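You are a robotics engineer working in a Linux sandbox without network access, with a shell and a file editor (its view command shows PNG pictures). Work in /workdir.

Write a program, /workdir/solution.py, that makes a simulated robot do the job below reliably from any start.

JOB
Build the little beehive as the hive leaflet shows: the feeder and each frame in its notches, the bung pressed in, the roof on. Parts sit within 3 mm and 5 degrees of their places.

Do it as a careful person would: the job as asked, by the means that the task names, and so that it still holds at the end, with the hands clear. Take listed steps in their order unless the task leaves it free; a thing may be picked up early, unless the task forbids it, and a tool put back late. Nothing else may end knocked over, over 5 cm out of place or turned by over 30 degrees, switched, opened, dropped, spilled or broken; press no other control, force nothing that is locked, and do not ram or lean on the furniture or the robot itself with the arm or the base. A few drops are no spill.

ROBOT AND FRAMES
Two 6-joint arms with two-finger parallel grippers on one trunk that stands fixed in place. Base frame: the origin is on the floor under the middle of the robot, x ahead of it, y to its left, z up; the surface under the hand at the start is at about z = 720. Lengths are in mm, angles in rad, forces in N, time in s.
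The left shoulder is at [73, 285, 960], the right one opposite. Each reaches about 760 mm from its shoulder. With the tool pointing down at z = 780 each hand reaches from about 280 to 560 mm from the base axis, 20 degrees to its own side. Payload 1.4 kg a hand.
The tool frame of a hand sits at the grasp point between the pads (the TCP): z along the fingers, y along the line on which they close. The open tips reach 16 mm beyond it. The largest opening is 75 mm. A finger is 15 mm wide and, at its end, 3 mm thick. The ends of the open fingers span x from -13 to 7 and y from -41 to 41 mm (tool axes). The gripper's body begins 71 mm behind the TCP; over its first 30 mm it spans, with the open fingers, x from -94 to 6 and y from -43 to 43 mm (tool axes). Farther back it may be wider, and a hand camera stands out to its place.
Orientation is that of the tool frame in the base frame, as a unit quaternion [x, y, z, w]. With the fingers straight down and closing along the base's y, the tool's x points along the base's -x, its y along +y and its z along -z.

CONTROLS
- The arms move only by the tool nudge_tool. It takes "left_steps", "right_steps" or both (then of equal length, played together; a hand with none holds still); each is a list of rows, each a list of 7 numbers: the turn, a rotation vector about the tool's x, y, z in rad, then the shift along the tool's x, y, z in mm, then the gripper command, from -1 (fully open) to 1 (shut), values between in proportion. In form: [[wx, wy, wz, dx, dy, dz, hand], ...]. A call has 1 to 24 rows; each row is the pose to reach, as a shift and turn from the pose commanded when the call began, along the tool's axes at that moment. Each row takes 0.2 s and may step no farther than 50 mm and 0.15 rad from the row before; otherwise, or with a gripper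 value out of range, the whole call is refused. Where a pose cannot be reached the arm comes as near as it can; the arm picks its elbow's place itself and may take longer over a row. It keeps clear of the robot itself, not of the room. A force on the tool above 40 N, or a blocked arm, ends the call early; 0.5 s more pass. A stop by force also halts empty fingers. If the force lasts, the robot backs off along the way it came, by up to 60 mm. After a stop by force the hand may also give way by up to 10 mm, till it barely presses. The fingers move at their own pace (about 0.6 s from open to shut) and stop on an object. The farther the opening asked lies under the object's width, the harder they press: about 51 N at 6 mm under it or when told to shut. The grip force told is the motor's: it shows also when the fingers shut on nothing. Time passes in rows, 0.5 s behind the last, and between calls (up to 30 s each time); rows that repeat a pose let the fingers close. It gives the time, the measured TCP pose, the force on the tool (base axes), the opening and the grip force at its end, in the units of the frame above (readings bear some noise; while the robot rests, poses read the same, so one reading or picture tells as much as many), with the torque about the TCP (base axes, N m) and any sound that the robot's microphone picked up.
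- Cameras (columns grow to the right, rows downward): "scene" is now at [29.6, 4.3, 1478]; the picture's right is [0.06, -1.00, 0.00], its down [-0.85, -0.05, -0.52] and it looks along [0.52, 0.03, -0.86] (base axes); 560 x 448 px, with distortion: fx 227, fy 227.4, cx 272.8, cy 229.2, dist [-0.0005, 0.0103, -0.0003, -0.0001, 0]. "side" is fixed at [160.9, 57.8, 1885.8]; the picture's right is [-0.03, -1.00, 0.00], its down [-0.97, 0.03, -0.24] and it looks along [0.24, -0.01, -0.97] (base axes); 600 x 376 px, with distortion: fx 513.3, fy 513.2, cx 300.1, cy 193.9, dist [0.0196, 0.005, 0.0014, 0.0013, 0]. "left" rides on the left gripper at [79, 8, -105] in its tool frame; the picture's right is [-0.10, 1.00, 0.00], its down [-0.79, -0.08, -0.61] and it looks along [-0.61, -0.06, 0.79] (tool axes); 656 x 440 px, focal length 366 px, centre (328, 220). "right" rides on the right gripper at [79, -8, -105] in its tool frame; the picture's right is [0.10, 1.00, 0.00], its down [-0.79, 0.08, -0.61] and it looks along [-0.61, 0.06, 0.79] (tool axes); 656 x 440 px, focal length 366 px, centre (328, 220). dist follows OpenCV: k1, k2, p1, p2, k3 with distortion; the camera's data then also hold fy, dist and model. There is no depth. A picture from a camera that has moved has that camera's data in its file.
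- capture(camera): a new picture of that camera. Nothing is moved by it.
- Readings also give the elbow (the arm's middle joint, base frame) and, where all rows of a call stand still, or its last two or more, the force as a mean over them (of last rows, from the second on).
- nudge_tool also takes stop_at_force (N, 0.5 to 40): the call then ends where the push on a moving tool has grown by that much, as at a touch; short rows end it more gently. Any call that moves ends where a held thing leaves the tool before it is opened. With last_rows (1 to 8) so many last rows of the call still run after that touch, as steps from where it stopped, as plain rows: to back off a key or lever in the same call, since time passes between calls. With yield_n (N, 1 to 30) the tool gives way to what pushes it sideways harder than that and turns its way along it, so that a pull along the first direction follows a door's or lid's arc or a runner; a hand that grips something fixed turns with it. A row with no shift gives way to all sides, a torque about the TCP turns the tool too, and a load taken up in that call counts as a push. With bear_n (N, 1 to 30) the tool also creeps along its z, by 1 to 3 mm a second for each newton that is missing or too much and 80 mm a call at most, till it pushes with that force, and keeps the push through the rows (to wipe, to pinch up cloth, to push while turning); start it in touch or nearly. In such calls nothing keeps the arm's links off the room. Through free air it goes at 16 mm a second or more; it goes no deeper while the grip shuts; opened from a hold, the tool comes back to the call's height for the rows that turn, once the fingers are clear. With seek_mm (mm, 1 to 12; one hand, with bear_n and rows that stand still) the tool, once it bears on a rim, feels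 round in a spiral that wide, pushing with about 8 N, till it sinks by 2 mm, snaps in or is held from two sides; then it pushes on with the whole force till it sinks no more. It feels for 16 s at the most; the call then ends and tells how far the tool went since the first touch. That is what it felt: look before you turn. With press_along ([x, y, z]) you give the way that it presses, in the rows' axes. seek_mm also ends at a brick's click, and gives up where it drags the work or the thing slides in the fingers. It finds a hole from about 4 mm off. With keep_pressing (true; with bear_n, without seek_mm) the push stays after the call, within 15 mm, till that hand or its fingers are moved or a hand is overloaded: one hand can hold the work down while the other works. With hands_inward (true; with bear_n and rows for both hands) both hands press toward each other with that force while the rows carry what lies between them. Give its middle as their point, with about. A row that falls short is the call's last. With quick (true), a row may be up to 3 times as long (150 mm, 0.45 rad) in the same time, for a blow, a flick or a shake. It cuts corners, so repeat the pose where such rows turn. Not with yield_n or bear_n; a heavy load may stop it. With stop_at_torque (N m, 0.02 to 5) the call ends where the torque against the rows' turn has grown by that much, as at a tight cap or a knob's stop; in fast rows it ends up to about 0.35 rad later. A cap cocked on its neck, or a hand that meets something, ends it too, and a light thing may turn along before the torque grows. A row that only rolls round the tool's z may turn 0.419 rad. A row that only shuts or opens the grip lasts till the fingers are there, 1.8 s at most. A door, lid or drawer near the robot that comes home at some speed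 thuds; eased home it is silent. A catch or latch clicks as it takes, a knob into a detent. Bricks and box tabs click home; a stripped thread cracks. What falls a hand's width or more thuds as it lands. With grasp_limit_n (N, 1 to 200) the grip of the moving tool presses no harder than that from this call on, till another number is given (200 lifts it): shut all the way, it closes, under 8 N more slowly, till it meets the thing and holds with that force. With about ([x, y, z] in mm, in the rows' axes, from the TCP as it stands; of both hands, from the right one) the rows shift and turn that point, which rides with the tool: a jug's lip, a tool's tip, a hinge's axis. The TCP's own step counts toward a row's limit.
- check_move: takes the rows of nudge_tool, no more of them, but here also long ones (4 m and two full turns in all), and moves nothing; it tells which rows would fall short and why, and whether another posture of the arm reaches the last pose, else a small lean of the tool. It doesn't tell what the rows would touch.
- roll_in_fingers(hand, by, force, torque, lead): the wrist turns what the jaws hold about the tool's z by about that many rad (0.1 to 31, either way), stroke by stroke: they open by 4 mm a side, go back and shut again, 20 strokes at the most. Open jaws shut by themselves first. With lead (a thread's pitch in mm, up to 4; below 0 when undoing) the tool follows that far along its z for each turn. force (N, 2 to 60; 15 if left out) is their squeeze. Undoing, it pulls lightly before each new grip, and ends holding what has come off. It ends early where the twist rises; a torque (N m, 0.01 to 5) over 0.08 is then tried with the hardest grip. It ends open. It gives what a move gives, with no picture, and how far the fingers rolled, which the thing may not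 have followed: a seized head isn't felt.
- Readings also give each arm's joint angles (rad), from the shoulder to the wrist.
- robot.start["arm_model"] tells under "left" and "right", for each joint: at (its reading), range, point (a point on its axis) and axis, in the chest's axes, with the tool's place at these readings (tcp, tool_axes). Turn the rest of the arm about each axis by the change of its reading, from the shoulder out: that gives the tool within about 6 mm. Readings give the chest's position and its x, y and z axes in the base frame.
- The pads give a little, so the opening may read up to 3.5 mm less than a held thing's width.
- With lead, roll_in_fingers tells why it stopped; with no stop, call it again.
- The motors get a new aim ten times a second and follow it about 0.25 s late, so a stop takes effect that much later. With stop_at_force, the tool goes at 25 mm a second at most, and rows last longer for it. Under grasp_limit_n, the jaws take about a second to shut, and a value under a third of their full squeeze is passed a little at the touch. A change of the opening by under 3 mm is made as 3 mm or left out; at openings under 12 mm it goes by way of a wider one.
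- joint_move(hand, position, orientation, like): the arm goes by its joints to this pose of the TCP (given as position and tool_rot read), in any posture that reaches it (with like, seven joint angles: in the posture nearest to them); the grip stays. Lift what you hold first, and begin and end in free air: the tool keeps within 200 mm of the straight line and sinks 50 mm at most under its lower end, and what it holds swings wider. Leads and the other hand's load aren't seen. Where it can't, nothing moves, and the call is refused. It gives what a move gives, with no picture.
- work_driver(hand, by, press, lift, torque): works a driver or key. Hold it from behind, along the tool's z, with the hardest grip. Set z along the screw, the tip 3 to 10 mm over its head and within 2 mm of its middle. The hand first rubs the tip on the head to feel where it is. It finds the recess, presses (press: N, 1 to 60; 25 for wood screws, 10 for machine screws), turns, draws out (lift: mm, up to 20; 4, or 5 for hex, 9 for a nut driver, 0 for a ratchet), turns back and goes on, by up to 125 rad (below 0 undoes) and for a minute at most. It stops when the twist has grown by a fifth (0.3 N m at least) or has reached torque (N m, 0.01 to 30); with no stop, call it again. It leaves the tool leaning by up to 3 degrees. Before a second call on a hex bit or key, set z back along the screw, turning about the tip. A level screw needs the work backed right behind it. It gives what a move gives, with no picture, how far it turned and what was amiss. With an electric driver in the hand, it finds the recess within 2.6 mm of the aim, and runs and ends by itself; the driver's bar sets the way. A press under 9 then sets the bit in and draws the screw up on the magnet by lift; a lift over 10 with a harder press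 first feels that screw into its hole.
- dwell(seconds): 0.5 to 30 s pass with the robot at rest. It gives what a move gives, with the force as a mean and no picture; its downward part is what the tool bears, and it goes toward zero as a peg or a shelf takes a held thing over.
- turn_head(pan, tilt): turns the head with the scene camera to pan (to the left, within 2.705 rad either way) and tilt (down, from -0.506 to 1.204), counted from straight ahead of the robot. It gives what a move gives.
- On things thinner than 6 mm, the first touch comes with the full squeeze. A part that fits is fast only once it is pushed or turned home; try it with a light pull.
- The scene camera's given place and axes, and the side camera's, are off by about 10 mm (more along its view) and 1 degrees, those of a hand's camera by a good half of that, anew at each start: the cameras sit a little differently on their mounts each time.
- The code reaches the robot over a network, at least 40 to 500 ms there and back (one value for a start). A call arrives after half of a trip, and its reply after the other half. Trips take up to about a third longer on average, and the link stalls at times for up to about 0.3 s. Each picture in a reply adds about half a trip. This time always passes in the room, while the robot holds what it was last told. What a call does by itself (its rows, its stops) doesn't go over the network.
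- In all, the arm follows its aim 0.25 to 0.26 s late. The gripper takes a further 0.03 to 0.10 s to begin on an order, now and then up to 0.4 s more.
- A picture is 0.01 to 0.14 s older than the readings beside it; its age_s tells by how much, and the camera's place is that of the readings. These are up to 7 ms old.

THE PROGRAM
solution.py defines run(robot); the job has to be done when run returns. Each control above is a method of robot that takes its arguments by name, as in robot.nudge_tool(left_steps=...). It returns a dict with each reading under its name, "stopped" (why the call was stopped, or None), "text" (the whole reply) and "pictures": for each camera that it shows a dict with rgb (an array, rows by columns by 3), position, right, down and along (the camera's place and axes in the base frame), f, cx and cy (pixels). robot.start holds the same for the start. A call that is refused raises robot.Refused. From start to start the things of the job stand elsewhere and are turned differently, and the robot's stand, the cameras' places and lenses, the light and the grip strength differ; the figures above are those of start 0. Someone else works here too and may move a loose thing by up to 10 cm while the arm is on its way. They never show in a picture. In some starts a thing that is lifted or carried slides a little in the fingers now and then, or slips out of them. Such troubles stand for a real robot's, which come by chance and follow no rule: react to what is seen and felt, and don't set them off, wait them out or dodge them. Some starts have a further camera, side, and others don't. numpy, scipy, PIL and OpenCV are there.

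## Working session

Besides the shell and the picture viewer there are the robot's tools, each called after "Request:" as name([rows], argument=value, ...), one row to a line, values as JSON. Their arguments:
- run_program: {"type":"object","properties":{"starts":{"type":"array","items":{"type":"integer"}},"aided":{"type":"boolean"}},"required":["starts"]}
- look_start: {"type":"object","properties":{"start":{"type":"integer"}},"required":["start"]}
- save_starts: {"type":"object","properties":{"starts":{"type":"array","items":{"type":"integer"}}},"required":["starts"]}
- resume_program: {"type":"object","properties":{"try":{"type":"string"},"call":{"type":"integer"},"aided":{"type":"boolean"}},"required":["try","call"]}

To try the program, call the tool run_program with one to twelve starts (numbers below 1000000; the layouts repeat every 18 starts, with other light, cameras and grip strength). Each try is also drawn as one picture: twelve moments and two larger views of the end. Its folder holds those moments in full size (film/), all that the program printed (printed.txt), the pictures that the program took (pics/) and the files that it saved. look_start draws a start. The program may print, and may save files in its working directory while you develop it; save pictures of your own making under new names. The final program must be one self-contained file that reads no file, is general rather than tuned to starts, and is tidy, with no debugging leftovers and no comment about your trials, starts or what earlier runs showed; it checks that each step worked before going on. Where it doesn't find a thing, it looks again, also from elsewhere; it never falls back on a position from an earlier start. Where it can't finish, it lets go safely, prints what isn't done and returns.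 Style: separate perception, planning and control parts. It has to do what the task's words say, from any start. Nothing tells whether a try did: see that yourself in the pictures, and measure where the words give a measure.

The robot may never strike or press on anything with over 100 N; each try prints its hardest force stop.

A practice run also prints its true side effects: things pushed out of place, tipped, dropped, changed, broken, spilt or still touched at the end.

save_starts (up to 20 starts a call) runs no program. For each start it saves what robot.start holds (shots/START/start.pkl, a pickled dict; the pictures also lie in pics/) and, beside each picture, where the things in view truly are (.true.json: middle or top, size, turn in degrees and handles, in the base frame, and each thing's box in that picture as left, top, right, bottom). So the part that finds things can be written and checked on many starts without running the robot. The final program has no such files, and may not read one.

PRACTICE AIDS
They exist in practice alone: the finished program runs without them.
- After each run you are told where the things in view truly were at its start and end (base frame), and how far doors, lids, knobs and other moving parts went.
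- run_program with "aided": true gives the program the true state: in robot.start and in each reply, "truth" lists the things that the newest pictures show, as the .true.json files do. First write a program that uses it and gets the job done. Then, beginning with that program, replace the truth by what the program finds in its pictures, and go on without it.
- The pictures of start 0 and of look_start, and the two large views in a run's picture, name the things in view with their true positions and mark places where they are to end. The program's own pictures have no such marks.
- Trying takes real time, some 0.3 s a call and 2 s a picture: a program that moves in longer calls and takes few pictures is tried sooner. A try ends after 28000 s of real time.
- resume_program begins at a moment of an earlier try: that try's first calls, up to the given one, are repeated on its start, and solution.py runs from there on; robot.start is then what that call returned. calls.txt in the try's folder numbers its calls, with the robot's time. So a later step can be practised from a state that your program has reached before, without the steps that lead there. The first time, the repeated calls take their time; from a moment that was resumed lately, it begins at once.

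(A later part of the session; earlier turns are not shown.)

```bash
cd /workdir; cat src/a_geometry.py src/b_arm.py src/c_parts.py
```

```text
import collections
import functools
import itertools

import cv2
import numpy as np
from scipy.sparse.csgraph import dijkstra
from scipy.spatial import ConvexHull
from scipy.spatial.transform import Rotation

# ======================================================================================
# Geometry: poses are 4 x 4 matrices in mm, bodies are unions of convex solids
# ======================================================================================

UP = np.array([0.0, 0.0, 1.0])


def pose(position=(0, 0, 0), rotation=None):
    T = np.eye(4)
    T[:3, 3] = position
    if rotation is not None:
        T[:3, :3] = rotation
    return T


def turn(axis, degrees):
    return pose(rotation=Rotation.from_euler(axis, degrees, degrees=True).as_matrix())


def shift(x=0.0, y=0.0, z=0.0):
    return pose((x, y, z))


def inverse(T):
    out = np.zeros_like(T)
    out[..., :3, :3] = np.swapaxes(T[..., :3, :3], -1, -2)
    out[..., :3, 3] = -np.einsum("...ji,...j->...i", T[..., :3, :3], T[..., :3, 3])
    out[..., 3, 3] = 1
    return out


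def apply(T, points):
    return points @ np.swapaxes(T[..., :3, :3], -1, -2) + (T[:3, 3] if T.ndim == 2 else T[..., None, :3, 3])


def from_twist(v):
    """Pose from a shift (mm) and a rotation vector (rad)."""
    return pose(v[:3], cv2.Rodrigues(np.array(v[3:6], float))[0])


def to_twist(T):
    return np.r_[T[:3, 3], Rotation.from_matrix(T[:3, :3]).as_rotvec()]


def skew(v):
    return np.array([[0, -v[2], v[1]], [v[2], 0, -v[0]], [-v[1], v[0], 0]])


def adjoint(T):
    """Maps a small twist in T's own axes to the axes that T is given in."""
    R = T[:3, :3]
    return np.block([[R, skew(T[:3, 3]) @ R], [np.zeros((3, 3)), R]])


def unit(v):
    return v / (np.linalg.norm(v, axis=-1, keepdims=True) + 1e-12)


def yaw_of(T):
    return np.degrees(np.arctan2(T[1, 0] - T[0, 1], T[0, 0] + T[1, 1]))


def tilt_of(T):
    return np.degrees(np.arccos(np.clip(T[2, 2], -1, 1)))


def gap(A, B):
    """Distance (mm) and angle (degrees) between two poses."""
    v = to_twist(inverse(A) @ B)
    return np.linalg.norm(v[:3]), np.degrees(np.linalg.norm(v[3:]))


def blend(A, B, share):
    return A @ from_twist(to_twist(inverse(A) @ B) * share)


class Solid:
    """A convex solid. Its material tells which flush joints show as edges."""

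    def __init__(self, corners, material="wood", smooth=False):
        hull = ConvexHull(np.array(corners, float))
        self.corners = hull.points[hull.vertices]
        self.material, self.smooth = material, smooth
        _, first = np.unique(hull.equations.round(4) + 0.0, axis=0, return_index=True)
        self.planes = hull.equations[first]
        self.edges = []
        for a, (face, others) in enumerate(zip(hull.simplices, hull.neighbors)):
            for k, b in enumerate(others):
                normals = hull.equations[[a, b], :3]
                if a < b and normals[0] @ normals[1] < 0.9999:
                    self.edges.append((*hull.points[np.delete(face, k)], *normals))

    def depth(self, points):
        """Below zero inside; outside it is a lower bound of the distance."""
        return (points @ self.planes[:, :3].T + self.planes[:, 3]).max(-1)


def block(x, y, z, material="wood"):
    return Solid(list(itertools.product(x, y, z)), material)


def loft(*levels, material="wood"):
    """Hull of rectangles, each given as (x range, y range, z)."""
    return Solid([(a, b, z) for x, y, z in levels for a in x for b in y], material)


def lathe(*levels, material="wood", centre=(0, 0), sides=24):
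    """Hull of circles, each given as (radius, z)."""
    angles = np.arange(sides) * 2 * np.pi / sides
    ring = np.c_[np.cos(angles), np.sin(angles)]
    return Solid([(*(centre + r * c), z) for r, z in levels for c in ring], material, smooth=True)


def moved(solids, T):
    return [Solid(apply(T, s.corners), s.material, s.smooth) for s in solids]


def span(a, b, side=1):
    return sorted((a * side, b * side))


class Body:
    """A union of convex solids, with points sampled along its visible edges."""

    def __init__(self, solids, spacing=4.0, lines=()):
        self.solids, self.spacing = solids, spacing
        self.corners = np.vstack([s.corners for s in solids])
        self.low, self.high = self.corners.min(0), self.corners.max(0)
        self.middle = (self.low + self.high) / 2
        self.radius = np.linalg.norm(self.high - self.middle)
        most = max(len(s.planes) for s in solids)
        self.planes = np.stack([np.resize(s.planes, (most, 4)) for s in solids], 1)
        bounds = np.array([(s.corners.min(0), s.corners.max(0)) for s in solids])
        self.box_middles, self.box_halves = bounds.mean(1), (bounds[:, 1] - bounds[:, 0]) / 2
        self.lines = lines
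        if spacing:
            self._sample_edges(spacing, lines)

    def _sample_edges(self, spacing, lines):
        rows = []
        edges = [(*e, s.smooth) for s in self.solids for e in s.edges] + [(*l, False) for l in lines]
        for number, (a, b, n1, n2, smooth) in enumerate(edges):
            a, b = np.array(a, float), np.array(b, float)
            length = np.linalg.norm(b - a)
            count = max(1, round(length / spacing))
            outline_only = smooth and np.dot(n1, n2) > 0.9
            if length > 1.5:
                for t in (np.arange(count) + 0.5) / count:
                    rows.append([*(a + t * (b - a)), *unit(b - a), *n1, *n2, outline_only, number,
                                 number >= len(edges) - len(lines)])
        rows = np.array(rows, float)
        rows = rows[np.sort(np.unique(rows[:, :3].round(1), axis=0, return_index=True)[1])]
        points, along, n1 = rows[:, :3], rows[:, 3:6], rows[:, 6:9]
        angles = (np.arange(24) + 0.5) * np.pi / 12
        ring = points[:, None] + 0.2 * (np.cos(angles)[:, None] * n1[:, None]
                                        + np.sin(angles)[:, None] * np.cross(along, n1)[:, None])
        inside = np.array([s.depth(ring) < 0 for s in self.solids])
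        filled = inside.any(0).sum(1)
        materials = sum(inside[[s.material == m for s in self.solids]].any((0, 2)).astype(int)
                        for m in {s.material for s in self.solids})
        keep = (filled < 24) & ((filled != 12) | (materials > 1) | (rows[:, 12] > 0)) | (rows[:, 14] > 0)
        rows = rows[keep]
        self.points, self.along = rows[:, :3], rows[:, 3:6]
        self.normals = rows[:, 6:12].reshape(-1, 2, 3)
        self.outline_only, self.edge = rows[:, 12] > 0, rows[:, 13].astype(int)

    def keep_edges(self, keep):
        for name in ("points", "along", "normals", "outline_only", "edge"):
            setattr(self, name, getattr(self, name)[keep])

    def distance(self, points, limit):
        """Distance of points from the solids' bounding boxes (below zero inside), no more than limit."""
        out = np.array(np.broadcast_to(limit, len(points)), float)
        near = np.flatnonzero((np.abs(points - self.middle) - (self.high - self.middle)).max(1) < out)
        over = np.abs(points[near, None] - self.box_middles) - self.box_halves
        outside = np.sqrt((np.maximum(over, 0) ** 2).sum(2)) + np.minimum(over.max(2), 0)
        out[near] = np.minimum(out[near], outside.min(1))
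        return out

    def hides(self, points, eye, grow=-0.05, start=0.4):
        """Which of the points the body hides from the eye (all in the body's axes)."""
        rays = eye - points
        length = np.linalg.norm(rays, axis=1)
        rays = rays / length[:, None]
        hidden = np.zeros(len(points), bool)
        with np.errstate(divide="ignore", invalid="ignore"):
            t = (np.array([self.low - grow, self.high + grow])[:, None] - points) / rays
        near = np.maximum(t.min(0).max(1), start) < np.minimum(t.max(0).min(1), length)
        height = self.planes[..., :3] @ points[near].T + self.planes[..., 3:] - grow
        rate = self.planes[..., :3] @ rays[near].T
        t = -height / np.where(np.abs(rate) < 1e-9, 1e-9, rate)
        enter = np.where(rate <= -1e-9, t, start).max(0)
        leave = np.where(rate > -1e-9, t, np.inf).min(0)
        hidden[near] = (np.maximum(enter, start) < np.minimum(leave, length[near])).any(0)
        return hidden

    def visible(self, eye):
        """Indices of the edge points seen from the eye, given in the body's axes."""
        facing = np.einsum("nkj,nj->nk", self.normals, eye - self.points) > 0
        index = np.flatnonzero(~self.outline_only | (facing[:, 0] != facing[:, 1]))
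        return index[~self.hides(self.points[index], eye)]
# ======================================================================================
# The robot: kinematics and shape
# ======================================================================================

SIDE = {"left": 1, "right": -1}
OTHER = {"left": "right", "right": "left"}
DOWN = pose(rotation=np.diag([-1.0, 1.0, -1.0]))
OPEN_WIDTH = 75.0
JOINT_LOW = np.array([-1.9, -1.536, 0.44, -1.536, -1.42, -2.059])
JOINT_HIGH = np.array([1.9, 2.059, 3.054, 1.536, 1.42, 2.059])
JOINT_AXES = (2, 1, 1, 1, 0, 2)
UPPER_ARM, FOREARM, WRIST = 264.0, np.array([-60.0, 0.0, 245.0]), 74.0
TCP_OFFSET, FINGERTIP = np.array([44.0, 0.0, 166.3]), np.array([0.0, 0.0, 15.8])
STIFFNESS = np.array([80.0, 80.0, 80.0, 10.0, 10.0, 10.0])  # N m per rad
FRICTION = np.radians([0.15, 0.3, 0.15, 0.2, 0.2, 0.2])  # how far each joint trails its command
CAMERA_MOUNT = {"left": from_twist(np.r_[79.1, 7.6, -105.0, np.radians([-28.43, -31.35, 91.74])]),
                "right": from_twist(np.r_[79.0, -8.0, -104.3, np.radians([-30.58, -27.72, 81.09])])}


def shoulder(hand):
    return shift(60, 300 * SIDE[hand], 960)


def hinge(axis, angle):
    T = np.zeros(np.shape(angle) + (4, 4))
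    i, j = (axis + 1) % 3, (axis + 2) % 3
    T[..., axis, axis] = T[..., 3, 3] = 1
    T[..., i, i] = T[..., j, j] = np.cos(angle)
    T[..., j, i] = np.sin(angle)
    T[..., i, j] = -np.sin(angle)
    return T


LINK_STEPS = (pose(), shift(x=20), shift(z=UPPER_ARM), pose(FOREARM) @ turn("y", 180), shift(z=-WRIST), pose())


def link_poses(base, q):
    """Poses of the six links and of the tool, for any number of postures."""
    poses = [base]
    for k, (step, axis) in enumerate(zip(LINK_STEPS, JOINT_AXES)):
        poses.append(poses[-1] @ step @ hinge(axis, q[..., k]))
    return np.stack(poses[1:] + [poses[-1] @ DOWN @ pose(TCP_OFFSET)], -3)


def joint_angles(base, tool):
    """Elbow-up postures for tool poses; a pose out of reach gets a straight elbow, which is out of range."""
    wrist = inverse(base) @ tool @ pose(-TCP_OFFSET) @ DOWN
    x, y, z = (wrist[..., k, 3] for k in range(3))
    heading = np.arctan2(y, x)
    M = hinge(2, -heading) @ wrist
    pitch = np.arctan2(M[..., 0, 2], M[..., 2, 2])
    out, up = np.hypot(x, y) - 20 + WRIST * np.sin(pitch), z + WRIST * np.cos(pitch)
    reach, forearm = np.hypot(out, up), np.linalg.norm(FOREARM)
    bend = np.arccos(np.clip((reach ** 2 - UPPER_ARM ** 2 - forearm ** 2) / (2 * UPPER_ARM * forearm), -1, 1))
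    lean = np.arctan2(out, up) - np.arctan2(forearm * np.sin(bend), UPPER_ARM + forearm * np.cos(bend))
    elbow = bend + np.arctan2(-FOREARM[0], FOREARM[2])
    return np.stack([heading, lean, elbow, pitch - lean - elbow + np.pi, np.arcsin(np.clip(-M[..., 1, 2], -1, 1)),
                     np.arctan2(M[..., 1, 0], M[..., 1, 1])], -1)


def joint_margin(q):
    return np.minimum(q - JOINT_LOW, JOINT_HIGH - q).min(-1)


def gravity_torques(poses, load=0.0, load_at=FINGERTIP):
    """Torques (N m) that the weight of the links and of a load (kg, in tool axes) puts on the joints."""
    links = np.array([1, 2, 3, 4, 6, 6])
    centres = np.array([(0, 0, 132), FOREARM / 2, (0, 0, -37), (0, 0, 0), (-35, 0, -100), load_at], float)
    weights = 9.81e-3 * np.array([1.3, 1.0, 0.45, 0.4, 0.6, load]) * (links >= np.arange(6)[:, None])
    levers = weights @ apply(poses[links], centres[:, None])[:, 0] - weights.sum(1)[:, None] * poses[:6, :3, 3]
    axes = poses[np.arange(6), :3, JOINT_AXES]
    return levers[:, 0] * axes[:, 1] - levers[:, 1] * axes[:, 0]


def sag(q, *load):
    """How far (rad) the joints give way to a load; the motors themselves bear the links."""
    links = link_poses(pose(), q)
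    return (gravity_torques(links, *load) - gravity_torques(links)) / STIFFNESS


# A finger's sections from tip to root (z, back and front in x, thickness): as it looks, and the room it needs.
FINGER = np.array([(15.8, -5.4, 5.3, 2.74), (3.2, -16.9, 5.9, 4.47), (-13, -27.6, 6.7, 6.7), (-53.8, -54.7, 8.4, 21.9)])
FINGER_ROOM = np.array([(15.8, -5.4, 5.3, 2.7), (11, -9.8, 5.5, 3.4), (6, -14.3, 5.8, 4.1), (1, -19, 6, 5),
                        (-5, -24.7, 6.3, 6.2), (-13, -32, 6.7, 8), (-21, -39.5, 7, 10.5), (-29, -47.5, 7.4, 13.2),
                        (-37, -57, 7.7, 16), (-45, -70, 8, 19), (-54, -85, 8.4, 22)])
# Rounded bars of the arm: link (6 is the tool), the two ends, radius.
ARM_BARS = ((1, (0, 0, 150), (0, 0, 264), 46), (2, (0, 0, 0), (-60, 0, 60), 46), (2, (-60, 0, 60), (-60, 0, 245), 42),
            (3, (0, 0, 0), (0, 0, -74), 42), (3, (0, 0, -74), (70, 0, -74), 36),
            (6, (-44, 0, -115), (-44, 0, -190), 33), (6, (-83, 0, -100), (-83, 0, -105), 17),
            (6, (-16, 0, -128), (75, 0, -128), 11), (6, (85, -8, -122), (85, 8, -122), 19))


def finger_solids(width, sections):
    return [loft(*[((back, front), span(width / 2, width / 2 + thick, side), z) for z, back, front, thick in pair])
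            for side in (1, -1) for pair in zip(sections, sections[1:])]


@functools.lru_cache(maxsize=None)
def finger_outline(width):
    """The fingers as their own camera sees them."""
    body = Body(finger_solids(width, FINGER), 1.5)
    x, y, z = body.points.T
    joint = np.isclose(z[:, None], FINGER[1:, 0]).any(1)
    body.keep_edges((z > -50) & ~joint & ~((np.abs(y) < width / 2 + 0.01) & (x > 3) & (z < 15.7)))
    body.outline_only[:] = True
    return body


@functools.lru_cache(maxsize=None)
def gripper_body(width):
    roots = [block((-98, 8), span(width / 2, width / 2 + 23, side), (-70, -54)) for side in (1, -1)]
    return Body(finger_solids(width, FINGER_ROOM) + roots + [block((-98, 8), (-43, 43), (-95, -62))], 0)


LINK_BODIES = [(link, Body([block(*np.c_[np.minimum(a, b) - 0.9 * r, np.maximum(a, b) + 0.9 * r])], 0))
               for link, a, b, r in ARM_BARS]


@functools.lru_cache(maxsize=None)
def arm_balls(width):
    """Balls that fill an arm: rows of link, centre and radius."""
    balls = [(link, *centre, r) for link, a, b, r in ARM_BARS
             for centre in np.linspace(a, b, 2 + int(np.linalg.norm(np.subtract(a, b)) / r))]
    balls += [(6, x, y, -80, 17) for x in np.linspace(-85, -5, 5) for y in (-30, 0, 30)]
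    for side in (1, -1):
        balls += [(6, x, side * (width / 2 + 11), -64, 13) for x in np.linspace(-88, -2, 7)]
        for z, back, front, thick in FINGER_ROOM:
            balls += [(6, x, side * (width / 2 + y), z, 0) for y in np.linspace(0, thick, 2 + int(thick / 8))
                      for x in np.linspace(back, front, 2 + int((front - back) / 9)) if y in (0, thick) or x in (back, front)]
    return np.array(balls)
# ======================================================================================
# The parts: shapes, ways to grip them, ways they can lie. Axes: x away from the robot,
# y along the hive to the left, z up, as the part sits in the finished hive.
# ======================================================================================

TABLE, BOARD = 720.0, 730.0
NOTCHES = 85.0 - 34 * np.arange(6)
DECK, LEDGE, BOX_HEIGHT, RACK_LEDGE = 30.0, 92.0, 105.0, 76.0
CROWN_THICKNESS, CROWN_HEIGHT, HOLE = 8.0, 26.0, (0.0, -82.0)
PLUG_LENGTH, ROOF_DEPTH = 7.0, 36.0
X, Y = np.array([1.0, 0.0, 0.0]), np.array([0.0, 1.0, 0.0])
BOTH = (1, -1)
HALF_TURN = (pose(), turn("z", 180))


class Grasp:
    """A tool pose in the part's axes, with the part's width there, the opening to come with, and how far
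    before it the fingers may first meet the part. Fingers that come askew turn the part as they shut."""

    def __init__(self, T, width, opening, cost, depth=20.0, askew=0):
        self.T, self.width, self.opening, self.cost, self.depth = T, width, opening, cost, depth
        self.askew, self.coming = askew, turn("z", askew) @ T

    def turned(self, degrees):
        return Grasp(self.T, self.width, OPEN_WIDTH, self.cost, self.depth + 10, degrees) if degrees else self


def pinches(tip, across, down, width, pitches, shifts=(0,), room=8.0, cost=0.0, shift_cost=0.02, depth=20.0):
    """Grasps that close along `across`, with the fingertips as far `down` as the point `tip`."""
    grasps = []
    for sign, pitch, offset in itertools.product(BOTH, pitches, shifts):
        upright = pose(tip, np.c_[np.cross(sign * across, down), sign * across, down])
        s, c = np.sin(np.radians(pitch)), np.cos(np.radians(pitch))
        lowest = max(z * c + x * s for z, back, front, _ in FINGER[:2] for x in (back, front))
        T = upright @ shift(offset + 8 * s, 0, -lowest) @ turn("y", -pitch)
        grasps.append(Grasp(T, width, min(OPEN_WIDTH, width + 2 * room),
                            cost + (pitch / 60) ** 2 + shift_cost * abs(offset), depth))
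    return grasps


class Part:
    def __init__(self, solids, mass=0.0, grasps=(), rests=(pose(),), alike=(pose(),), spacing=4.0, lines=(),
                 wobble=3.0, lookalikes=()):
        self.body = Body(solids, spacing, lines)
        self.mass, self.grasps, self.alike, self.wobble = mass, list(grasps), alike, wobble
        self.lookalikes = lookalikes
        self.rests = [shift(z=-apply(T, self.body.corners)[:, 2].min()) @ T for T in rests]
        skin, self.patches = [], []
        for solid, middle, half in zip(solids, self.body.box_middles, self.body.box_halves):
            grid = np.array(list(itertools.product(*[np.linspace(-1, 1, 2 + int(h / 10)) for h in half])))
            skin.append(middle + half * grid[np.abs(grid).max(1) == 1])
            for axis, side, a, b in itertools.product(range(3), BOTH, (-0.6, 0, 0.6), (-0.5, 0.5)):
                if solid.material in COLOURS and np.prod(half) / half[axis] > 100:
                    point = middle + half * np.roll([side, a, b], axis) + 0.2 * side * np.eye(3)[axis]
                    self.patches.append((point, solid.material))
        skin = np.vstack(skin)
        self.skin = skin[np.unique((skin / 7).round(), axis=0, return_index=True)[1]]


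COLOURS = ("paint", "metal", "comb")


def tooth(x, y, z, material):
    """One of the bevelled teeth between two notches."""
    return loft((x, (y - 7.25, y + 7.25), z), (x, (y - 7.25, y + 7.25), z + 4.8), (x, (y - 4.4, y + 4.4), z + 9.1),
                material=material)


def make_floor():
    def rim(x, y, top_x, top_y):
        return loft((x, y, DECK), (x, y, 33.6), (top_x, top_y, 38))

    long = (-123.1, 123.1)
    solids = [block((-77.6, 77.6), (-130.5, 130.5), (20.5, DECK)), rim((67.5, 77.5), long, (70.2, 77.5), long),
              block((-115.7, -77.7), (-59.6, 59.6), (18.8, 28.5), "landing")]
    for s in BOTH:
        solids += [rim((-77.5, 77.5), span(123.1, 133, s), (-77.5, 77.5), span(125.8, 133, s)),
                   rim((-77.5, -67.5), span(49.9, 123.1, s), (-77.5, -70.2), span(49.9, 123.1, s)),
                   block((-76.9, 76.9), span(83.6, 113.5, s), (0, 20.5))]
    return Part(solids, wobble=0.1, lookalikes=HALF_TURN[1:])


def make_box():
    inner, top = (-108.3, 108.3), BOX_HEIGHT
    solids = [block((52.6, 66.5), inner, (0, LEDGE), "paint"), block((-66.5, -52.6), inner, (12, LEDGE), "paint"),
              block((-66.8, -66.5), (-96, -66), (46.5, 76.5), "paper")]
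    grasps = []
    for s in BOTH:
        post, plate = span(34.2, 43.2, s), span(27.2, 43.2, s)
        solids += [block((-66.5, 66.5), span(108.3, 122, s), (0, top), "paint"),
                   block(span(60.6, 66.5, s), inner, (LEDGE, top), "paint"),
                   block((-66.5, -52.6), span(25, 108.3, s), (0, 12), "paint"),
                   loft(((-72, -66.5), post, 0), ((-72, -66.5), post, 40), ((-72, -66.5), span(35.7, 41.7, s), 44.6),
                        material="tin"),
                   loft(((-74.5, -72), plate, 0), ((-74.5, -72), plate, 39), ((-74.5, -73.5), plate, 44.7),
                        material="tin")]
        solids += [tooth(span(52.6, 60.6, s), 34 * k, LEDGE, "tin") for k in range(-3, 4)]
        grasps += pinches((59.55 * s, 0, 60), X, -UP, 13.9, range(-24, 49, 12), (0, -15, 15), room=14,
                          shift_cost=0.04, depth=45)
        grasps += pinches((0, 115.15 * s, 60), Y, -UP, 13.7, range(0, 49, 12), room=14, cost=2.0, depth=45)
    return Part(solids, 0.35, grasps, lookalikes=HALF_TURN[1:])


def top_bar_grasps(body_width):
    """The grasps that frames and feeder share: by the bar, by the body, and by the ends of the bar."""
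    grasps = pinches((0, 0, -9), Y, -UP, 18, range(-10, 71, 10), (0, 20, -20, 34, -34), room=4.5)
    grasps += pinches((0, 0, -48), Y, UP, body_width, (0, 30), cost=0.5)
    for s in BOTH:
        grasps += pinches((26 * s, 0, -42), Y, -s * X, body_width, (-30, 0, 30), cost=0.5)
    return grasps


def frame_solids():
    return [block((-59.3, 59.3), (-9, 9), (0, 10.3), "bar"), block((-41.4, 41.4), (-7.9, 7.9), (-70.3, -63.2)),
            block((-41.4, 41.4), (-6, 6), (-63.2, 0), "comb"),
            *[block(span(41.4, 47.4, s), (-7.9, 7.9), (-70.3, 0)) for s in BOTH]]


def make_frame():
    grasps = top_bar_grasps(15.8)
    for s, end in itertools.product(BOTH, BOTH):
        grasps += pinches((56.5 * end, -5 * s, 5.15), UP, -s * Y, 10.3, (0,), room=6, cost=1.5)
    return Part(frame_solids(), 0.04, grasps, (pose(), turn("x", 90)), HALF_TURN, 3.0)


def make_feeder():
    solids = [block((-59.3, 59.3), (-9.1, 9.1), (0, 10.3)), block((-46.6, 46.6), (-11.6, 11.6), (-70.3, -15.5), "paint"),
              *[block(span(42, 45, s), (-7.7, 7.7), (-15.5, 0), "paint") for s in BOTH]]
    grasps = top_bar_grasps(23.2)
    for s in BOTH:
        grasps += pinches((0, -7 * s, 5.15), UP, -s * Y, 10.3, (-15, 0, 15, 30), (0, 15, -15), room=5, cost=0.7)
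    label = [((40 * s, -9.1, 10.3), (40 * s, 9.1, 10.3), UP, UP) for s in BOTH]
    part = Part(solids, 0.05, grasps, (pose(), turn("x", 90)), HALF_TURN, 3.0, label)
    part.patches += [(np.array([x, 0, 10.5]), "paint") for x in np.linspace(-32, 32, 8)]
    return part


def rack_solids():
    solids = [block((-68, 227), (-197.5, 106.5), (-10, 0), "board"), block((-66, 9), (-156.7, -150.9), (0, 21)),
              block((-66, 9), (-167.9, -162.1), (0, 21))]
    for s in BOTH:
        x = span(52.2, 62.5, s)
        solids += [block(x, (-106.5, 106.5), (65.7, RACK_LEDGE), "rail")]
        solids += [tooth(x, y, RACK_LEDGE, "wood") for y in (-101.5, -68, -34, 0, 34, 68, 101.5)]
        solids += [block(span(53.4, 62, s), span(98.6, 107, t), (0, 65.7)) for t in BOTH]
    return solids


def make_full_rack():
    solids = rack_solids()[1:]
    for y in NOTCHES[:5]:
        solids += moved(frame_solids(), shift(0, y, RACK_LEDGE))
    return Part(solids, wobble=0.2, lookalikes=[shift(0, 34) @ turn("z", 180)])


def make_slide():
    plate = (0, 4.1)
    solids = [loft((plate, (-30.8, 30.8), 0), (plate, (-33, 33), 2.2), (plate, (-33, 33), 75.7), material="metal"),
              block((-19, 0), (-8.6, 8.6), (57.3, 75.3))]
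    slots = [((0, y + 2.1 * s, 5), (0, y + 2.1 * s, 12), -X, -X) for y in 7.6 * (np.arange(6) - 2.5) for s in BOTH]
    grasps = pinches((-2.5, 0, 66), Y, X, 18, range(-60, 61, 15), room=9)
    grasps += pinches((-2.5, 0, 66), UP, X, 18, (-30, 0, 30), room=9, cost=0.5)
    for z, deep, cost in ((12, 1.5, 3.0), (20, 4, 1.0), (28, 6, 0.3), (38, 6, 0.0), (50, 6, 0.2), (62, 6, 0.5), (70, 6, 1.0)):
        grasps += pinches((-deep, 0, z), Y, -X, 66, range(-45, 61, 15), cost=cost)
    rests = (turn("y", -71), turn("y", -90), turn("y", 90))
    turned = [shift(2, 0, 38) @ T @ shift(-2, 0, -38) for T in (turn("x", 180), turn("y", 180), turn("z", 180))]
    return Part(solids, 0.06, grasps, rests, spacing=2.0, lines=slots, wobble=9.0, lookalikes=turned)


def make_crown():
    t = CROWN_THICKNESS
    solids = [block((-66.2, 66.2), (-122, 122), (0, t), "ply"),
              *[block((-65.7, 65.7), (y - 6.7, y + 6.7), (t, 25.3)) for y in (-115, 0, 115)]]
    angles = np.linspace(0, 2 * np.pi, 25)
    ring = np.c_[HOLE[0] + 13 * np.cos(angles), HOLE[1] + 13 * np.sin(angles), np.full(25, t)]
    grasps = pinches((0, 0, t + 2.5), Y, -UP, 13.4, range(-30, 71, 10), (0, 15, -15, 30, -30, 45, -45), room=12,
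                     shift_cost=0.04)
    return Part(solids, 0.15, grasps, lines=[(a, b, UP, UP) for a, b in zip(ring, ring[1:])], lookalikes=HALF_TURN[1:])


def make_bung():
    solids = [lathe((16.2, PLUG_LENGTH), (16.2, 22), (14.7, 23.5)), lathe((10.3, 0), (11.8, 1.5), (11.8, PLUG_LENGTH))]
    turns = [turn("z", a) for a in range(0, 360, 15)]
    grasps = [grasp for T in turns[:12] for grasp in pinches((0, 0, 10.5), T[:3, 1], -UP, 31.5, (0, 20, 35, 45, 55), room=7)]
    return Part(solids, 0.005, grasps, alike=turns, spacing=2.0)


def make_roof():
    solids = [block((-76.7, 76.7), (-132.5, 132.5), (36.8, 46), "metal"), block((-75.2, 75.2), (-131, 131), (0, 36.8)),
              block((-7.6, 7.6), (-38.5, 38.5), (46, 66.5))]
    grasps = pinches((0, 0, 48), X, -UP, 15.6, range(-35, 86, 10), (0, 12, -12, 24, -24, 34, -34), room=12,
                     shift_cost=0.08)
    return Part(solids, 0.3, grasps, alike=HALF_TURN)


PARTS = {"floor": make_floor(), "box": make_box(), "slide": make_slide(), "feeder": make_feeder(),
         "frame": make_frame(), "crown": make_crown(), "bung": make_bung(), "roof": make_roof(),
         "rack": Part(rack_solids()), "stock": make_full_rack()}
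FRAMES = [f"frame {k}" for k in range(1, 6)]


def part_of(name):
    return PARTS[name.split()[0]]


class Seat:
    """A part's place on its base, and its way there as offsets from that place: first where it waits, then where
    it is lined up to within the play, then the steps by which it feels its way in. It counts as seated when it is
    seen within so far beside its place, and no higher than SEATED; a tight fit stands proud till it is pressed.
    `watched` is the height that the other hand's camera looks at."""

    def __init__(self, base, place, way, play, watched=0.0, within=4.0, proud=0.0):
        self.base, self.place, self.play, self.watched, self.proud = base, place, play, watched, proud
        self.hover, self.entry, *self.steps = way
        self.limits = np.array([within, SEATED + proud])


def heights(*values):
    return [shift(z=value) for value in values]


SEATED = 2.6
ALONG_THE_WALL = [shift(-16, 0, 60), shift(-5, 0, 52), *[shift(0.7, 0, z) @ turn("y", -1.5) for z in (50, 37)],
                  *heights(18, -2)]
FAR_END_FIRST = [shift(x, 0, z) @ turn("y", tilt)
                 for x, z, tilt in ((0, 98, 0), (-2, 19, 2), (-2, 10, 2), (1.5, 6, 1), (0, -2, 0))]

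# The steps of the leaflet, in their order.
SEATS = {"box": Seat("floor", shift(z=DECK), heights(30, 13, -1), 1.3),
         "slide": Seat("box", shift(x=-71.2), ALONG_THE_WALL, 1.5, watched=50),
         "feeder": Seat("box", shift(0, NOTCHES[5], LEDGE), FAR_END_FIRST, 1.2),
         **{name: Seat("box", shift(0, y, LEDGE), FAR_END_FIRST, 1.2) for name, y in zip(FRAMES, NOTCHES)},
         "crown": Seat("box", shift(z=BOX_HEIGHT), heights(22, 4, -1.5), 1.0, within=2.2),
         "bung": Seat("crown", shift(*HOLE, CROWN_THICKNESS - PLUG_LENGTH), heights(34, 11, 0), 1.0, proud=1.5),
         "roof": Seat("box", shift(z=BOX_HEIGHT + CROWN_HEIGHT - ROOF_DEPTH), heights(58, 41, 28, 14, 3, -2), 1.3)}
```

```bash
cd /workdir; cat src/d_match.py src/e_world.py
```

```text
# ======================================================================================
# Perception I: fitting a body's edges to one picture
# ======================================================================================

BINS = 12
HOP = 1.5  # pixels by which a search for a better fit spreads
BLUR = 0.85  # width (pixels) that the edges of every picture are brought to


def evenly_sharp(rgb):
    """The picture, sharpened or softened to the usual blur. Its own blur shows in how much its edges mind more."""
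    image = rgb.astype(np.float32)
    grey = np.log(image.mean(2) + 25)
    fine, coarse = (np.hypot(*np.gradient(g)) for g in (grey, cv2.GaussianBlur(grey, (0, 0), 1.5)))
    edges = (coarse > np.percentile(coarse, 98)) & (coarse > 0.9 * cv2.dilate(coarse, np.ones((3, 3))))
    ratio = np.median(fine[edges] / coarse[edges]) if edges.any() else 2.0
    excess = min(1.5 ** 2 / max(ratio ** 2 - 1, 0.1) - BLUR ** 2, 1.0)
    if excess < 0:
        return cv2.GaussianBlur(image, (0, 0), np.sqrt(-excess) + 0.05)
    return np.maximum(image + excess / 1.1 ** 2 * (image - cv2.GaussianBlur(image, (0, 0), 1.1)), 0)


class Picture:
    """A camera picture, its lens, and maps of the nearest edge of each direction."""

    def __init__(self, data):
        self.rgb = data["rgb"]
        self.size = np.array(self.rgb.shape[1::-1])
        self.f = float(data["f"])
        self.centre = np.array([data["cx"], data["cy"]]) - 0.5
        self.lens = np.zeros(4)
        axes = np.array([data["right"], data["down"], data["along"]]).T
        self.told_pose = pose(data["position"], Rotation.from_matrix(axes).as_matrix())
        self.log = np.log(evenly_sharp(self.rgb) + 25)
        self._maps = None

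    def project(self, points):
        """Pixels of points; the lens's errors are its scale, its centre and its radial bend."""
        ray = points[..., :2] / np.maximum(points[..., 2:], 1.0)
        spread = np.minimum(ray[..., :1] ** 2 + ray[..., 1:] ** 2, 2.0)
        return ray * (self.f * (1 + self.lens[0] + self.lens[3] * spread)) + (self.centre + self.lens[1:3])

    def inside(self, pixels, border=3):
        return ((pixels > border) & (pixels < self.size - 1 - border)).all(-1)

    def index(self, pixels):
        column = np.clip(pixels[..., 0] + 0.5, 0, self.size[0] - 1).astype(np.int32)
        return np.clip(pixels[..., 1] + 0.5, 0, self.size[1] - 1).astype(np.int32), column

    @property
    def maps(self):
        """Per direction and pixel: the way (x, y) to the nearest edge, and its strength."""
        if self._maps is None:
            y, x = np.mgrid[-5:6, -5:6]
            normals = [(np.cos(a), np.sin(a)) for a in np.arange(BINS) * np.pi / BINS]
            slopes = []
            for nx, ny in normals:
                across, along = x * nx + y * ny, y * nx - x * ny
                kernel = across * np.exp(-across ** 2 / 1.1 - along ** 2 / 9.0)
                slope = cv2.filter2D(self.log, -1, (kernel / (kernel * across).sum()).astype(np.float32))
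                slopes.append(np.sqrt(np.einsum("ijk,ijk->ij", slope, slope)))
            strongest = np.max(slopes, axis=0)
            self.faint = float(np.clip(2.0 * np.percentile(strongest[::4, ::4], 25), 0.02, 0.06))
            grid = np.dstack(np.meshgrid(*map(np.arange, self.size))).astype(np.float32)
            self._maps = np.zeros((BINS, *strongest.shape, 3), np.float16)
            for out, slope, (nx, ny) in zip(self._maps, slopes, normals):
                before, after = (cv2.warpAffine(slope, np.float32([[1, 0, s * nx], [0, 1, s * ny]]), tuple(self.size),
                                                borderMode=cv2.BORDER_REPLICATE) for s in (1, -1))
                edge = (slope > before) & (slope >= after) & (slope > 0.88 * strongest) & (slope > 0.8 * self.faint)
                edge[0, 0] = True
                _, label = cv2.distanceTransformWithLabels((~edge).astype(np.uint8), cv2.DIST_L2, 5,
                                                           labelType=cv2.DIST_LABEL_PIXEL)
                a, b, c = before[edge], slope[edge], after[edge]
                offset = np.clip(0.5 * (a - c) / np.minimum(a - 2 * b + c, -1e-9), -0.5, 0.5)
                table = np.c_[grid[edge] + offset[:, None] * [nx, ny], b * b / (b * b + self.faint ** 2)]
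                nearest = table.astype(np.float32)[label - 1]
                nearest[..., :2] -= grid
                out[:] = nearest
        return self._maps

    def nearest_edge(self, pixels, bins):
        rows, columns = self.index(pixels)
        found = self.maps[bins, rows, columns].astype(float)
        return found[..., :2] + np.stack([columns, rows], -1) - pixels, found[..., 2]

    def edge_offsets(self, pixels, normals, sigma):
        """Sub-pixel way along each normal to the edges near by, with a weight and a match score."""
        reach = np.ceil(3 * sigma + 1)
        steps = np.arange(-reach - 0.5, reach + 0.51, 0.5)
        line = pixels[:, None] + steps[:, None] * normals[:, None]
        tangents = normals[:, None, ::-1] * [-1, 1]
        profile = sum(cv2.remap(self.log, (line + k * tangents).astype(np.float32), None, cv2.INTER_LINEAR,
                                borderMode=cv2.BORDER_REPLICATE) for k in range(-2, 3)) / 5
        slope = np.linalg.norm(profile[:, 2:] - profile[:, :-2], axis=2)
        a, b, c = slope[:, :-2], slope[:, 1:-1], slope[:, 2:]
        way = steps[2:-2] + np.clip(0.25 * (a - c) / np.minimum(a - 2 * b + c, -1e-9), -0.5, 0.5)
        weight = ((b > a) & (b >= c)) * b * b / (b * b + self.faint ** 2) * np.exp(-way ** 2 / (2 * sigma ** 2))
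        total = weight.sum(1)
        return (weight * way).sum(1) / (total + 1e-9), total / (total + 0.25), weight.max(1)


def direction_bins(normals):
    return np.round(np.arctan2(normals[..., 1], normals[..., 0]) * BINS / np.pi).astype(int) % BINS


def unscreened(points, keep, screens):
    """Strikes from `keep` those points (given in the camera) that the screens hide."""
    for screen, S, grow in screens:
        back = inverse(S)
        if keep.any():
            keep[keep] = ~screen.hides(apply(back, points[keep]), back[:3, 3], grow, start=2.5)
    return keep


class Outline:
    """The edge points of a body that a picture should show, about evenly spread over it."""

    def __init__(self, picture, body, T, screens=(), spacing=4.0):
        index = body.visible(inverse(T)[:3, 3])
        points = apply(T, body.points[index])
        pixels = picture.project(points)
        step = picture.project(points + body.along[index] @ T[:3, :3].T) - pixels
        length = np.linalg.norm(step, axis=1)
        keep = (points[:, 2] > 20) & picture.inside(pixels)
        keep &= (index * 0.618034) % 1 < length * body.spacing / spacing
        keep = unscreened(points, keep, screens)
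        self.index = index[keep]
        self.points = body.points[self.index]
        self.pixels, self.lengths = pixels[keep], length[keep] * body.spacing
        self.normals = unit(step[keep])[:, ::-1] * [-1, 1]
        self.picture = picture

    def __len__(self):
        return len(self.index)

    def jacobian(self, T):
        """Pixels, and their motion along the normals per twist of the body and per error of the lens."""
        p, n, f = apply(T, self.points), self.normals, self.picture.f
        ray = p[:, :2] / p[:, 2:]
        outward = (n * ray).sum(1)
        a = np.c_[n, -outward] * (f / p[:, 2:]) @ T[:3, :3]
        return self.picture.project(p), np.c_[a, np.cross(self.points, a),
                                              f * outward, n, f * outward * (ray ** 2).sum(1)]


class Match:
    """A fitted pose in the camera, what the picture alone tells of it, how well it fits, and (as a covariance)
    how far off other poses lie that fit about as well."""

    def __init__(self, T, information=None, pull=None, score=0.0, count=0, merit=-np.inf):
        self.T, self.information, self.pull = T, information, pull
        self.score, self.count, self.merit = score, count, merit
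        self.rivalry = np.zeros((6, 6))


def scatter_fit(picture, outline, T, covariance):
    """Twists of T that fit best, found by running many starts to their nearest edges at once."""
    J = outline.jacobian(T)[1][:, :6]
    root = np.linalg.cholesky(covariance)
    spreads = np.linalg.svd(J @ root, compute_uv=False) / np.sqrt(len(J))
    starts = int(np.clip(40 * np.prod(np.maximum(spreads / 3, 1)), 60, 800))
    twists = np.random.default_rng(0).normal(size=(starts, 6)) @ root.T * 1.2
    twists[0] = 0
    prior, bins = np.linalg.inv(covariance), direction_bins(outline.normals)
    pairs = (J[:, :, None] * J[:, None]).reshape(-1, 36)
    widest = np.clip(0.6 * np.linalg.norm(spreads), 1.5, 8)
    for step, sigma in enumerate(np.r_[widest, np.geomspace(widest, 1.3, 9), 1.1]):
        poses = np.tile(np.eye(4), (len(twists), 1, 1))
        poses[:, :3, :3], poses[:, :3, 3] = Rotation.from_rotvec(twists[:, 3:]).as_matrix(), twists[:, :3]
        pixels = picture.project(apply(T @ poses, outline.points))
        way, strength = picture.nearest_edge(pixels, bins)
        error = (way * outline.normals).sum(-1)
        weight = strength * np.exp(-(error ** 2 + 0.2 * (way ** 2).sum(-1)) / (2.4 * sigma ** 2))
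        weight *= picture.inside(pixels, 0)
        merit = 0.3 * weight.sum(1) - 0.5 * np.einsum("ki,ij,kj->k", twists, prior, twists)
        noise = 8 * sigma
        H = (weight @ pairs).reshape(-1, 6, 6) / noise + prior
        twists = twists + 1.3 * np.linalg.solve(H, ((weight * error) @ J / noise - twists @ prior)[..., None])[..., 0]
        if step in (3, 5, 7):
            twists = twists[np.argsort(-merit)[:max(8, len(twists) // 2)]]
    best = []
    for twist in twists[np.argsort(-merit)]:
        if len(best) < 3 and all(np.sqrt(np.mean((J @ (twist - other)) ** 2)) > 1.0 for other in best):
            best.append(twist)
    return best


def polish_fit(picture, body, T, expected, covariance, screens):
    """Sub-pixel fit from T on, held near the expected pose by its covariance."""
    prior = np.linalg.inv(covariance)
    for step, sigma in enumerate((2.0, 1.5, 1.2, 1.0, 1.0, 0.8, 0.8)):
        if step in (0, 3):
            outline = Outline(picture, body, T, screens)
            if len(outline) < 8:
                return Match(T)
        pixels, J = outline.jacobian(T)
        error, weight, score = picture.edge_offsets(pixels, outline.normals, sigma)
        hits = np.bincount(body.edge[outline.index], weight)[body.edge[outline.index]]
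        weight = weight / (0.5 + 0.12 * hits)
        information, pull = J.T @ (J * weight[:, None]), J.T @ (weight * error)
        off = to_twist(inverse(expected) @ T)
        match = Match(T, information, pull, score.mean(), len(outline),
                      0.3 * (score - 0.3).sum() - 0.5 * off @ prior @ off)
        T = T @ from_twist(1.2 * np.linalg.solve(information[:6, :6] + prior, pull[:6] - prior @ off))
    return match


def fit_body(picture, body, T, covariance, screens=()):
    """Best fit of the body near the pose T (in the camera), whose twist has this covariance.

    Close parallel edges make for false fits next to the true one, so the search hops on from the best so far."""
    fits, best, scatter = [], Match(T), covariance
    for _ in range(3):
        outline = Outline(picture, body, best.T, screens)
        if len(outline) > 300:
            outline = Outline(picture, body, best.T, screens, spacing=4.0 * len(outline) / 260)
        if len(outline) < 8:
            break
        J = outline.jacobian(best.T)[1][:, :6]
        if fits:
            scatter = np.linalg.inv(np.linalg.inv(covariance) / 2 + J.T @ J / len(J) / HOP ** 2)
        fits += [polish_fit(picture, body, best.T @ from_twist(twist), T, covariance, screens)
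                 for twist in scatter_fit(picture, outline, best.T, scatter)
                 if not fits or np.sqrt(np.mean((J @ twist) ** 2)) > 0.7]
        before, best = best, max(fits, key=lambda match: match.merit)
        if not best.count or best.merit < before.merit + 0.5 or best.score > 0.87:
            break
    if best.count:
        odds = np.exp([(match.merit - best.merit) / (1.5 + 0.006 * best.count) for match in fits])
        twists = np.array([to_twist(inverse(best.T) @ match.T) for match in fits])
        best.rivalry = twists.T @ (twists * odds[:, None]) / odds.sum()
    return best
# ======================================================================================
# Perception II: one Kalman filter over the arms' errors and the places of all parts
# ======================================================================================

SLOP = np.radians(0.12)
FLEX = np.array([0, 0.001, 0.001, 0.008, 0.018, 0.008])
STRAIN = np.diag(np.radians([0.2, 0.2, 0.2, 0.7, 1.0, 0.7]) ** 2)


def spread(mm, degrees):
    """Covariance of a twist; each of the two may be one number or three."""
    return np.diag(np.r_[np.broadcast_to(mm, 3), np.radians(np.broadcast_to(degrees, 3))] ** 2.0)


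def doubt_about(centre, mm, degrees):
    """Covariance of a part that may have shifted, and turned about a point or pose given in its own axes."""
    A = adjoint(centre if centre.ndim == 2 else pose(centre))
    return A @ spread(mm, degrees) @ A.T


ARM_ERRORS = {"offset": np.diag(np.radians([1.5, 1.5, 2, 2, 2, 2]) ** 2),
              "flex": np.diag([0, 0.002, 0.002, 0.009, 0.009, 0.012]) ** 2,
              "slop": np.eye(6) * SLOP ** 2,
              "strain": np.zeros((6, 6)),
              "base": spread(7, 0.7),
              "mount": spread(4.5, 0.7),
              "lens": np.diag([0.003, 2.5, 2.5, 0.008]) ** 2}


def chain(a, b):
    """Product of two poses, each with the Jacobian of its twist."""
    return a[0] @ b[0], adjoint(inverse(b[0])) @ a[1] + b[1]


def seen_from(a, b):
    return chain((inverse(a[0]), -adjoint(a[0]) @ a[1]), b)


class World:
    """What is believed of the arms and parts. A part's pose is kept in the axes of the hand or part that holds it."""

    def __init__(self):
        self.value, self.rows, self.P = {}, {}, np.zeros((0, 0))
        self.holder, self.reading, self.told, self.width = {}, {}, {}, {}
        self.load = {hand: (0.0, FINGERTIP) for hand in SIDE}
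        self.surveyed = False
        for hand in SIDE:
            for key, covariance in ARM_ERRORS.items():
                usual = {"base": shoulder(hand), "mount": CAMERA_MOUNT[hand], "flex": FLEX}
                self._set((hand, key), usual.get(key, np.zeros(len(covariance))), covariance)

    def _set(self, key, value, covariance, J=None):
        """Gives a key a new value: a function of the state so far (J), plus fresh uncertainty."""
        size = len(covariance)
        J = np.zeros((size, len(self.P))) if J is None else J
        if key not in self.rows:
            self.rows[key] = slice(len(self.P), len(self.P) + size)
            self.P, J = np.pad(self.P, (0, size)), np.pad(J, ((0, 0), (0, size)))
        rows, cross = self.rows[key], J @ self.P
        self.P[rows], self.P[:, rows] = cross, cross.T
        self.P[rows, rows] = cross @ J.T + covariance
        self.value[key] = value

    def _own(self, key):
        return self.value[key], np.eye(len(self.P))[self.rows[key]]

    # ---- the arms

    def read(self, hand, tool):
        """Takes in the tool pose that the motors tell."""
        q = joint_angles(shoulder(hand), tool)
        kept = np.exp(-np.sum((q - self.reading.get(hand, q)) ** 2) / 0.6 ** 2)
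        slop, J = self._own((hand, "slop"))
        self._set((hand, "slop"), kept * slop, (1 - kept ** 2) * ARM_ERRORS["slop"], kept * J)
        self.reading[hand] = q

    def strain(self, hand, touching):
        """While a hand presses on something, its joints bend further by an unknown amount."""
        self._set((hand, "strain"), np.zeros(6), STRAIN * touching)

    def held(self, hand):
        return next((name for name, holder in self.holder.items() if holder == hand), None)

    def bear(self, hand, weight):
        """Notes how much weight (kg) bears on a hand: at the middle of its part, or else on its fingertips."""
        name = self.held(hand)
        self.load[hand] = (weight, apply(self.value[name], part_of(name).body.middle) if name else FINGERTIP)

    def _torques(self, hand, q):
        return gravity_torques(link_poses(shoulder(hand), q), *self.load[hand])

    def bias(self, hand, q):
        """How far the true joint angles lie from those read."""
        return (self.value[hand, "offset"] + self.value[hand, "slop"] + self.value[hand, "strain"]
                + self.value[hand, "flex"] * self._torques(hand, q))

    def links(self, hand):
        return link_poses(self.value[hand, "base"], self.posture(hand))

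    def tool(self, hand):
        base, J = self._own((hand, "base"))
        links = self.links(hand)
        back = inverse(links[-1])
        J = adjoint(back @ base) @ J
        turns = np.array([adjoint(back @ link)[:, 3 + axis] for link, axis in zip(links, JOINT_AXES)]).T
        for key in ("offset", "slop", "strain"):
            J[:, self.rows[hand, key]] = turns
        J[:, self.rows[hand, "flex"]] = turns * self._torques(hand, self.reading[hand])
        return links[-1], J

    def camera(self, hand):
        return chain(self.tool(hand), self._own((hand, "mount")))

    def reading_for(self, hand, posture):
        """The joint angles that the motors will tell when the arm truly has this posture."""
        return posture - self.bias(hand, posture - self.value[hand, "offset"])

    # ---- the parts

    def frame(self, name):
        """Pose and Jacobian of a part, or of a hand's tool."""
        if name in SIDE:
            return self.tool(name)
        holder = self.holder[name]
        return chain(self.frame(holder), self._own(name)) if holder else self._own(name)

    def pose(self, name):
        if name in SIDE:
            return self.links(name)[-1]
        return self.pose(self.holder[name]) @ self.value[name] if self.holder[name] else self.value[name]

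    def posture(self, hand):
        return self.reading[hand] + self.bias(hand, self.reading[hand])

    def put(self, name, T, covariance, on=None, holder=None):
        """Believes a part to have the pose T, in the room or relative to another frame."""
        place = (T, np.zeros((6, len(self.P))))
        place = chain(self.frame(on), place) if on else place
        place = seen_from(self.frame(holder), place) if holder else place
        self._set(name, place[0], covariance, place[1])
        self.holder[name] = holder

    def hand_to(self, name, holder, covariance):
        self.put(name, pose(), covariance, on=name, holder=holder)

    def root(self, name):
        """The part at the bottom of the pile that this one belongs to."""
        holder = self.holder[name]
        return name if holder is None or holder in SIDE else self.root(holder)

    def pile(self, name):
        """A part and all that it carries."""
        return [name] + [above for other, holder in self.holder.items() if holder == name for above in self.pile(other)]

    def doubt(self, key, covariance):
        self.P[self.rows[key], self.rows[key]] += covariance

    def forget(self, name):
        self.holder.pop(name, None)

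    def relative(self, a, b):
        """Pose of b in a, and its covariance."""
        T, J = seen_from(self.frame(a), self.frame(b))
        return T, J @ self.P @ J.T

    def in_camera(self, hand, name, doubts=()):
        """Pose of a part in a camera, and its covariance with some further doubts (keys with covariances)."""
        T, J = seen_from(self.camera(hand), self.frame(name))
        more = sum(J[:, self.rows[key]] @ covariance @ J[:, self.rows[key]].T for key, covariance in doubts)
        return T, J @ self.P @ J.T + more + spread(0.2, 0.05)

    # ---- measurements

    def _update(self, measure, information, pull):
        """Iterated update; measure() gives the measurement's offset from the belief, and its Jacobian."""
        prior, step = dict(self.value), np.zeros(len(self.P))
        for _ in range(3):
            offset, H = measure()
            gain = self.P @ H.T @ np.linalg.inv(np.eye(len(H)) + information @ H @ self.P @ H.T)
            step = gain @ (pull + information @ (offset + H @ step))
            for key, value in prior.items():
                change = step[self.rows[key]]
                self.value[key] = value @ from_twist(change) if value.ndim == 2 else value + change
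        self.P = self.P - gain @ information @ H @ self.P
        self.P = (self.P + self.P.T) / 2

    def take_match(self, hand, name, match, lens):
        """Learns from a fit in a picture; the worse it fits, the less it is trusted."""
        def measure():
            T, J = seen_from(self.camera(hand), self.frame(name))
            now, lens_J = self._own((hand, "lens"))
            return np.r_[to_twist(inverse(T) @ match.T), lens - now], np.vstack([J, lens_J])

        noise = np.pad(spread(0.15, 0.05) + match.rivalry, (0, 4))
        soften = np.linalg.inv(np.eye(10) * np.exp(12 * max(0.85 - match.score, 0)) + match.information @ noise)
        self._update(measure, soften @ match.information, soften @ match.pull)

    def take_fact(self, a, b, T, covariance):
        """Learns that b has the pose T in a."""
        def measure():
            now, J = seen_from(self.frame(a), self.frame(b))
            return to_twist(inverse(now) @ T), J

        self._update(measure, np.linalg.inv(covariance), np.zeros(6))
```

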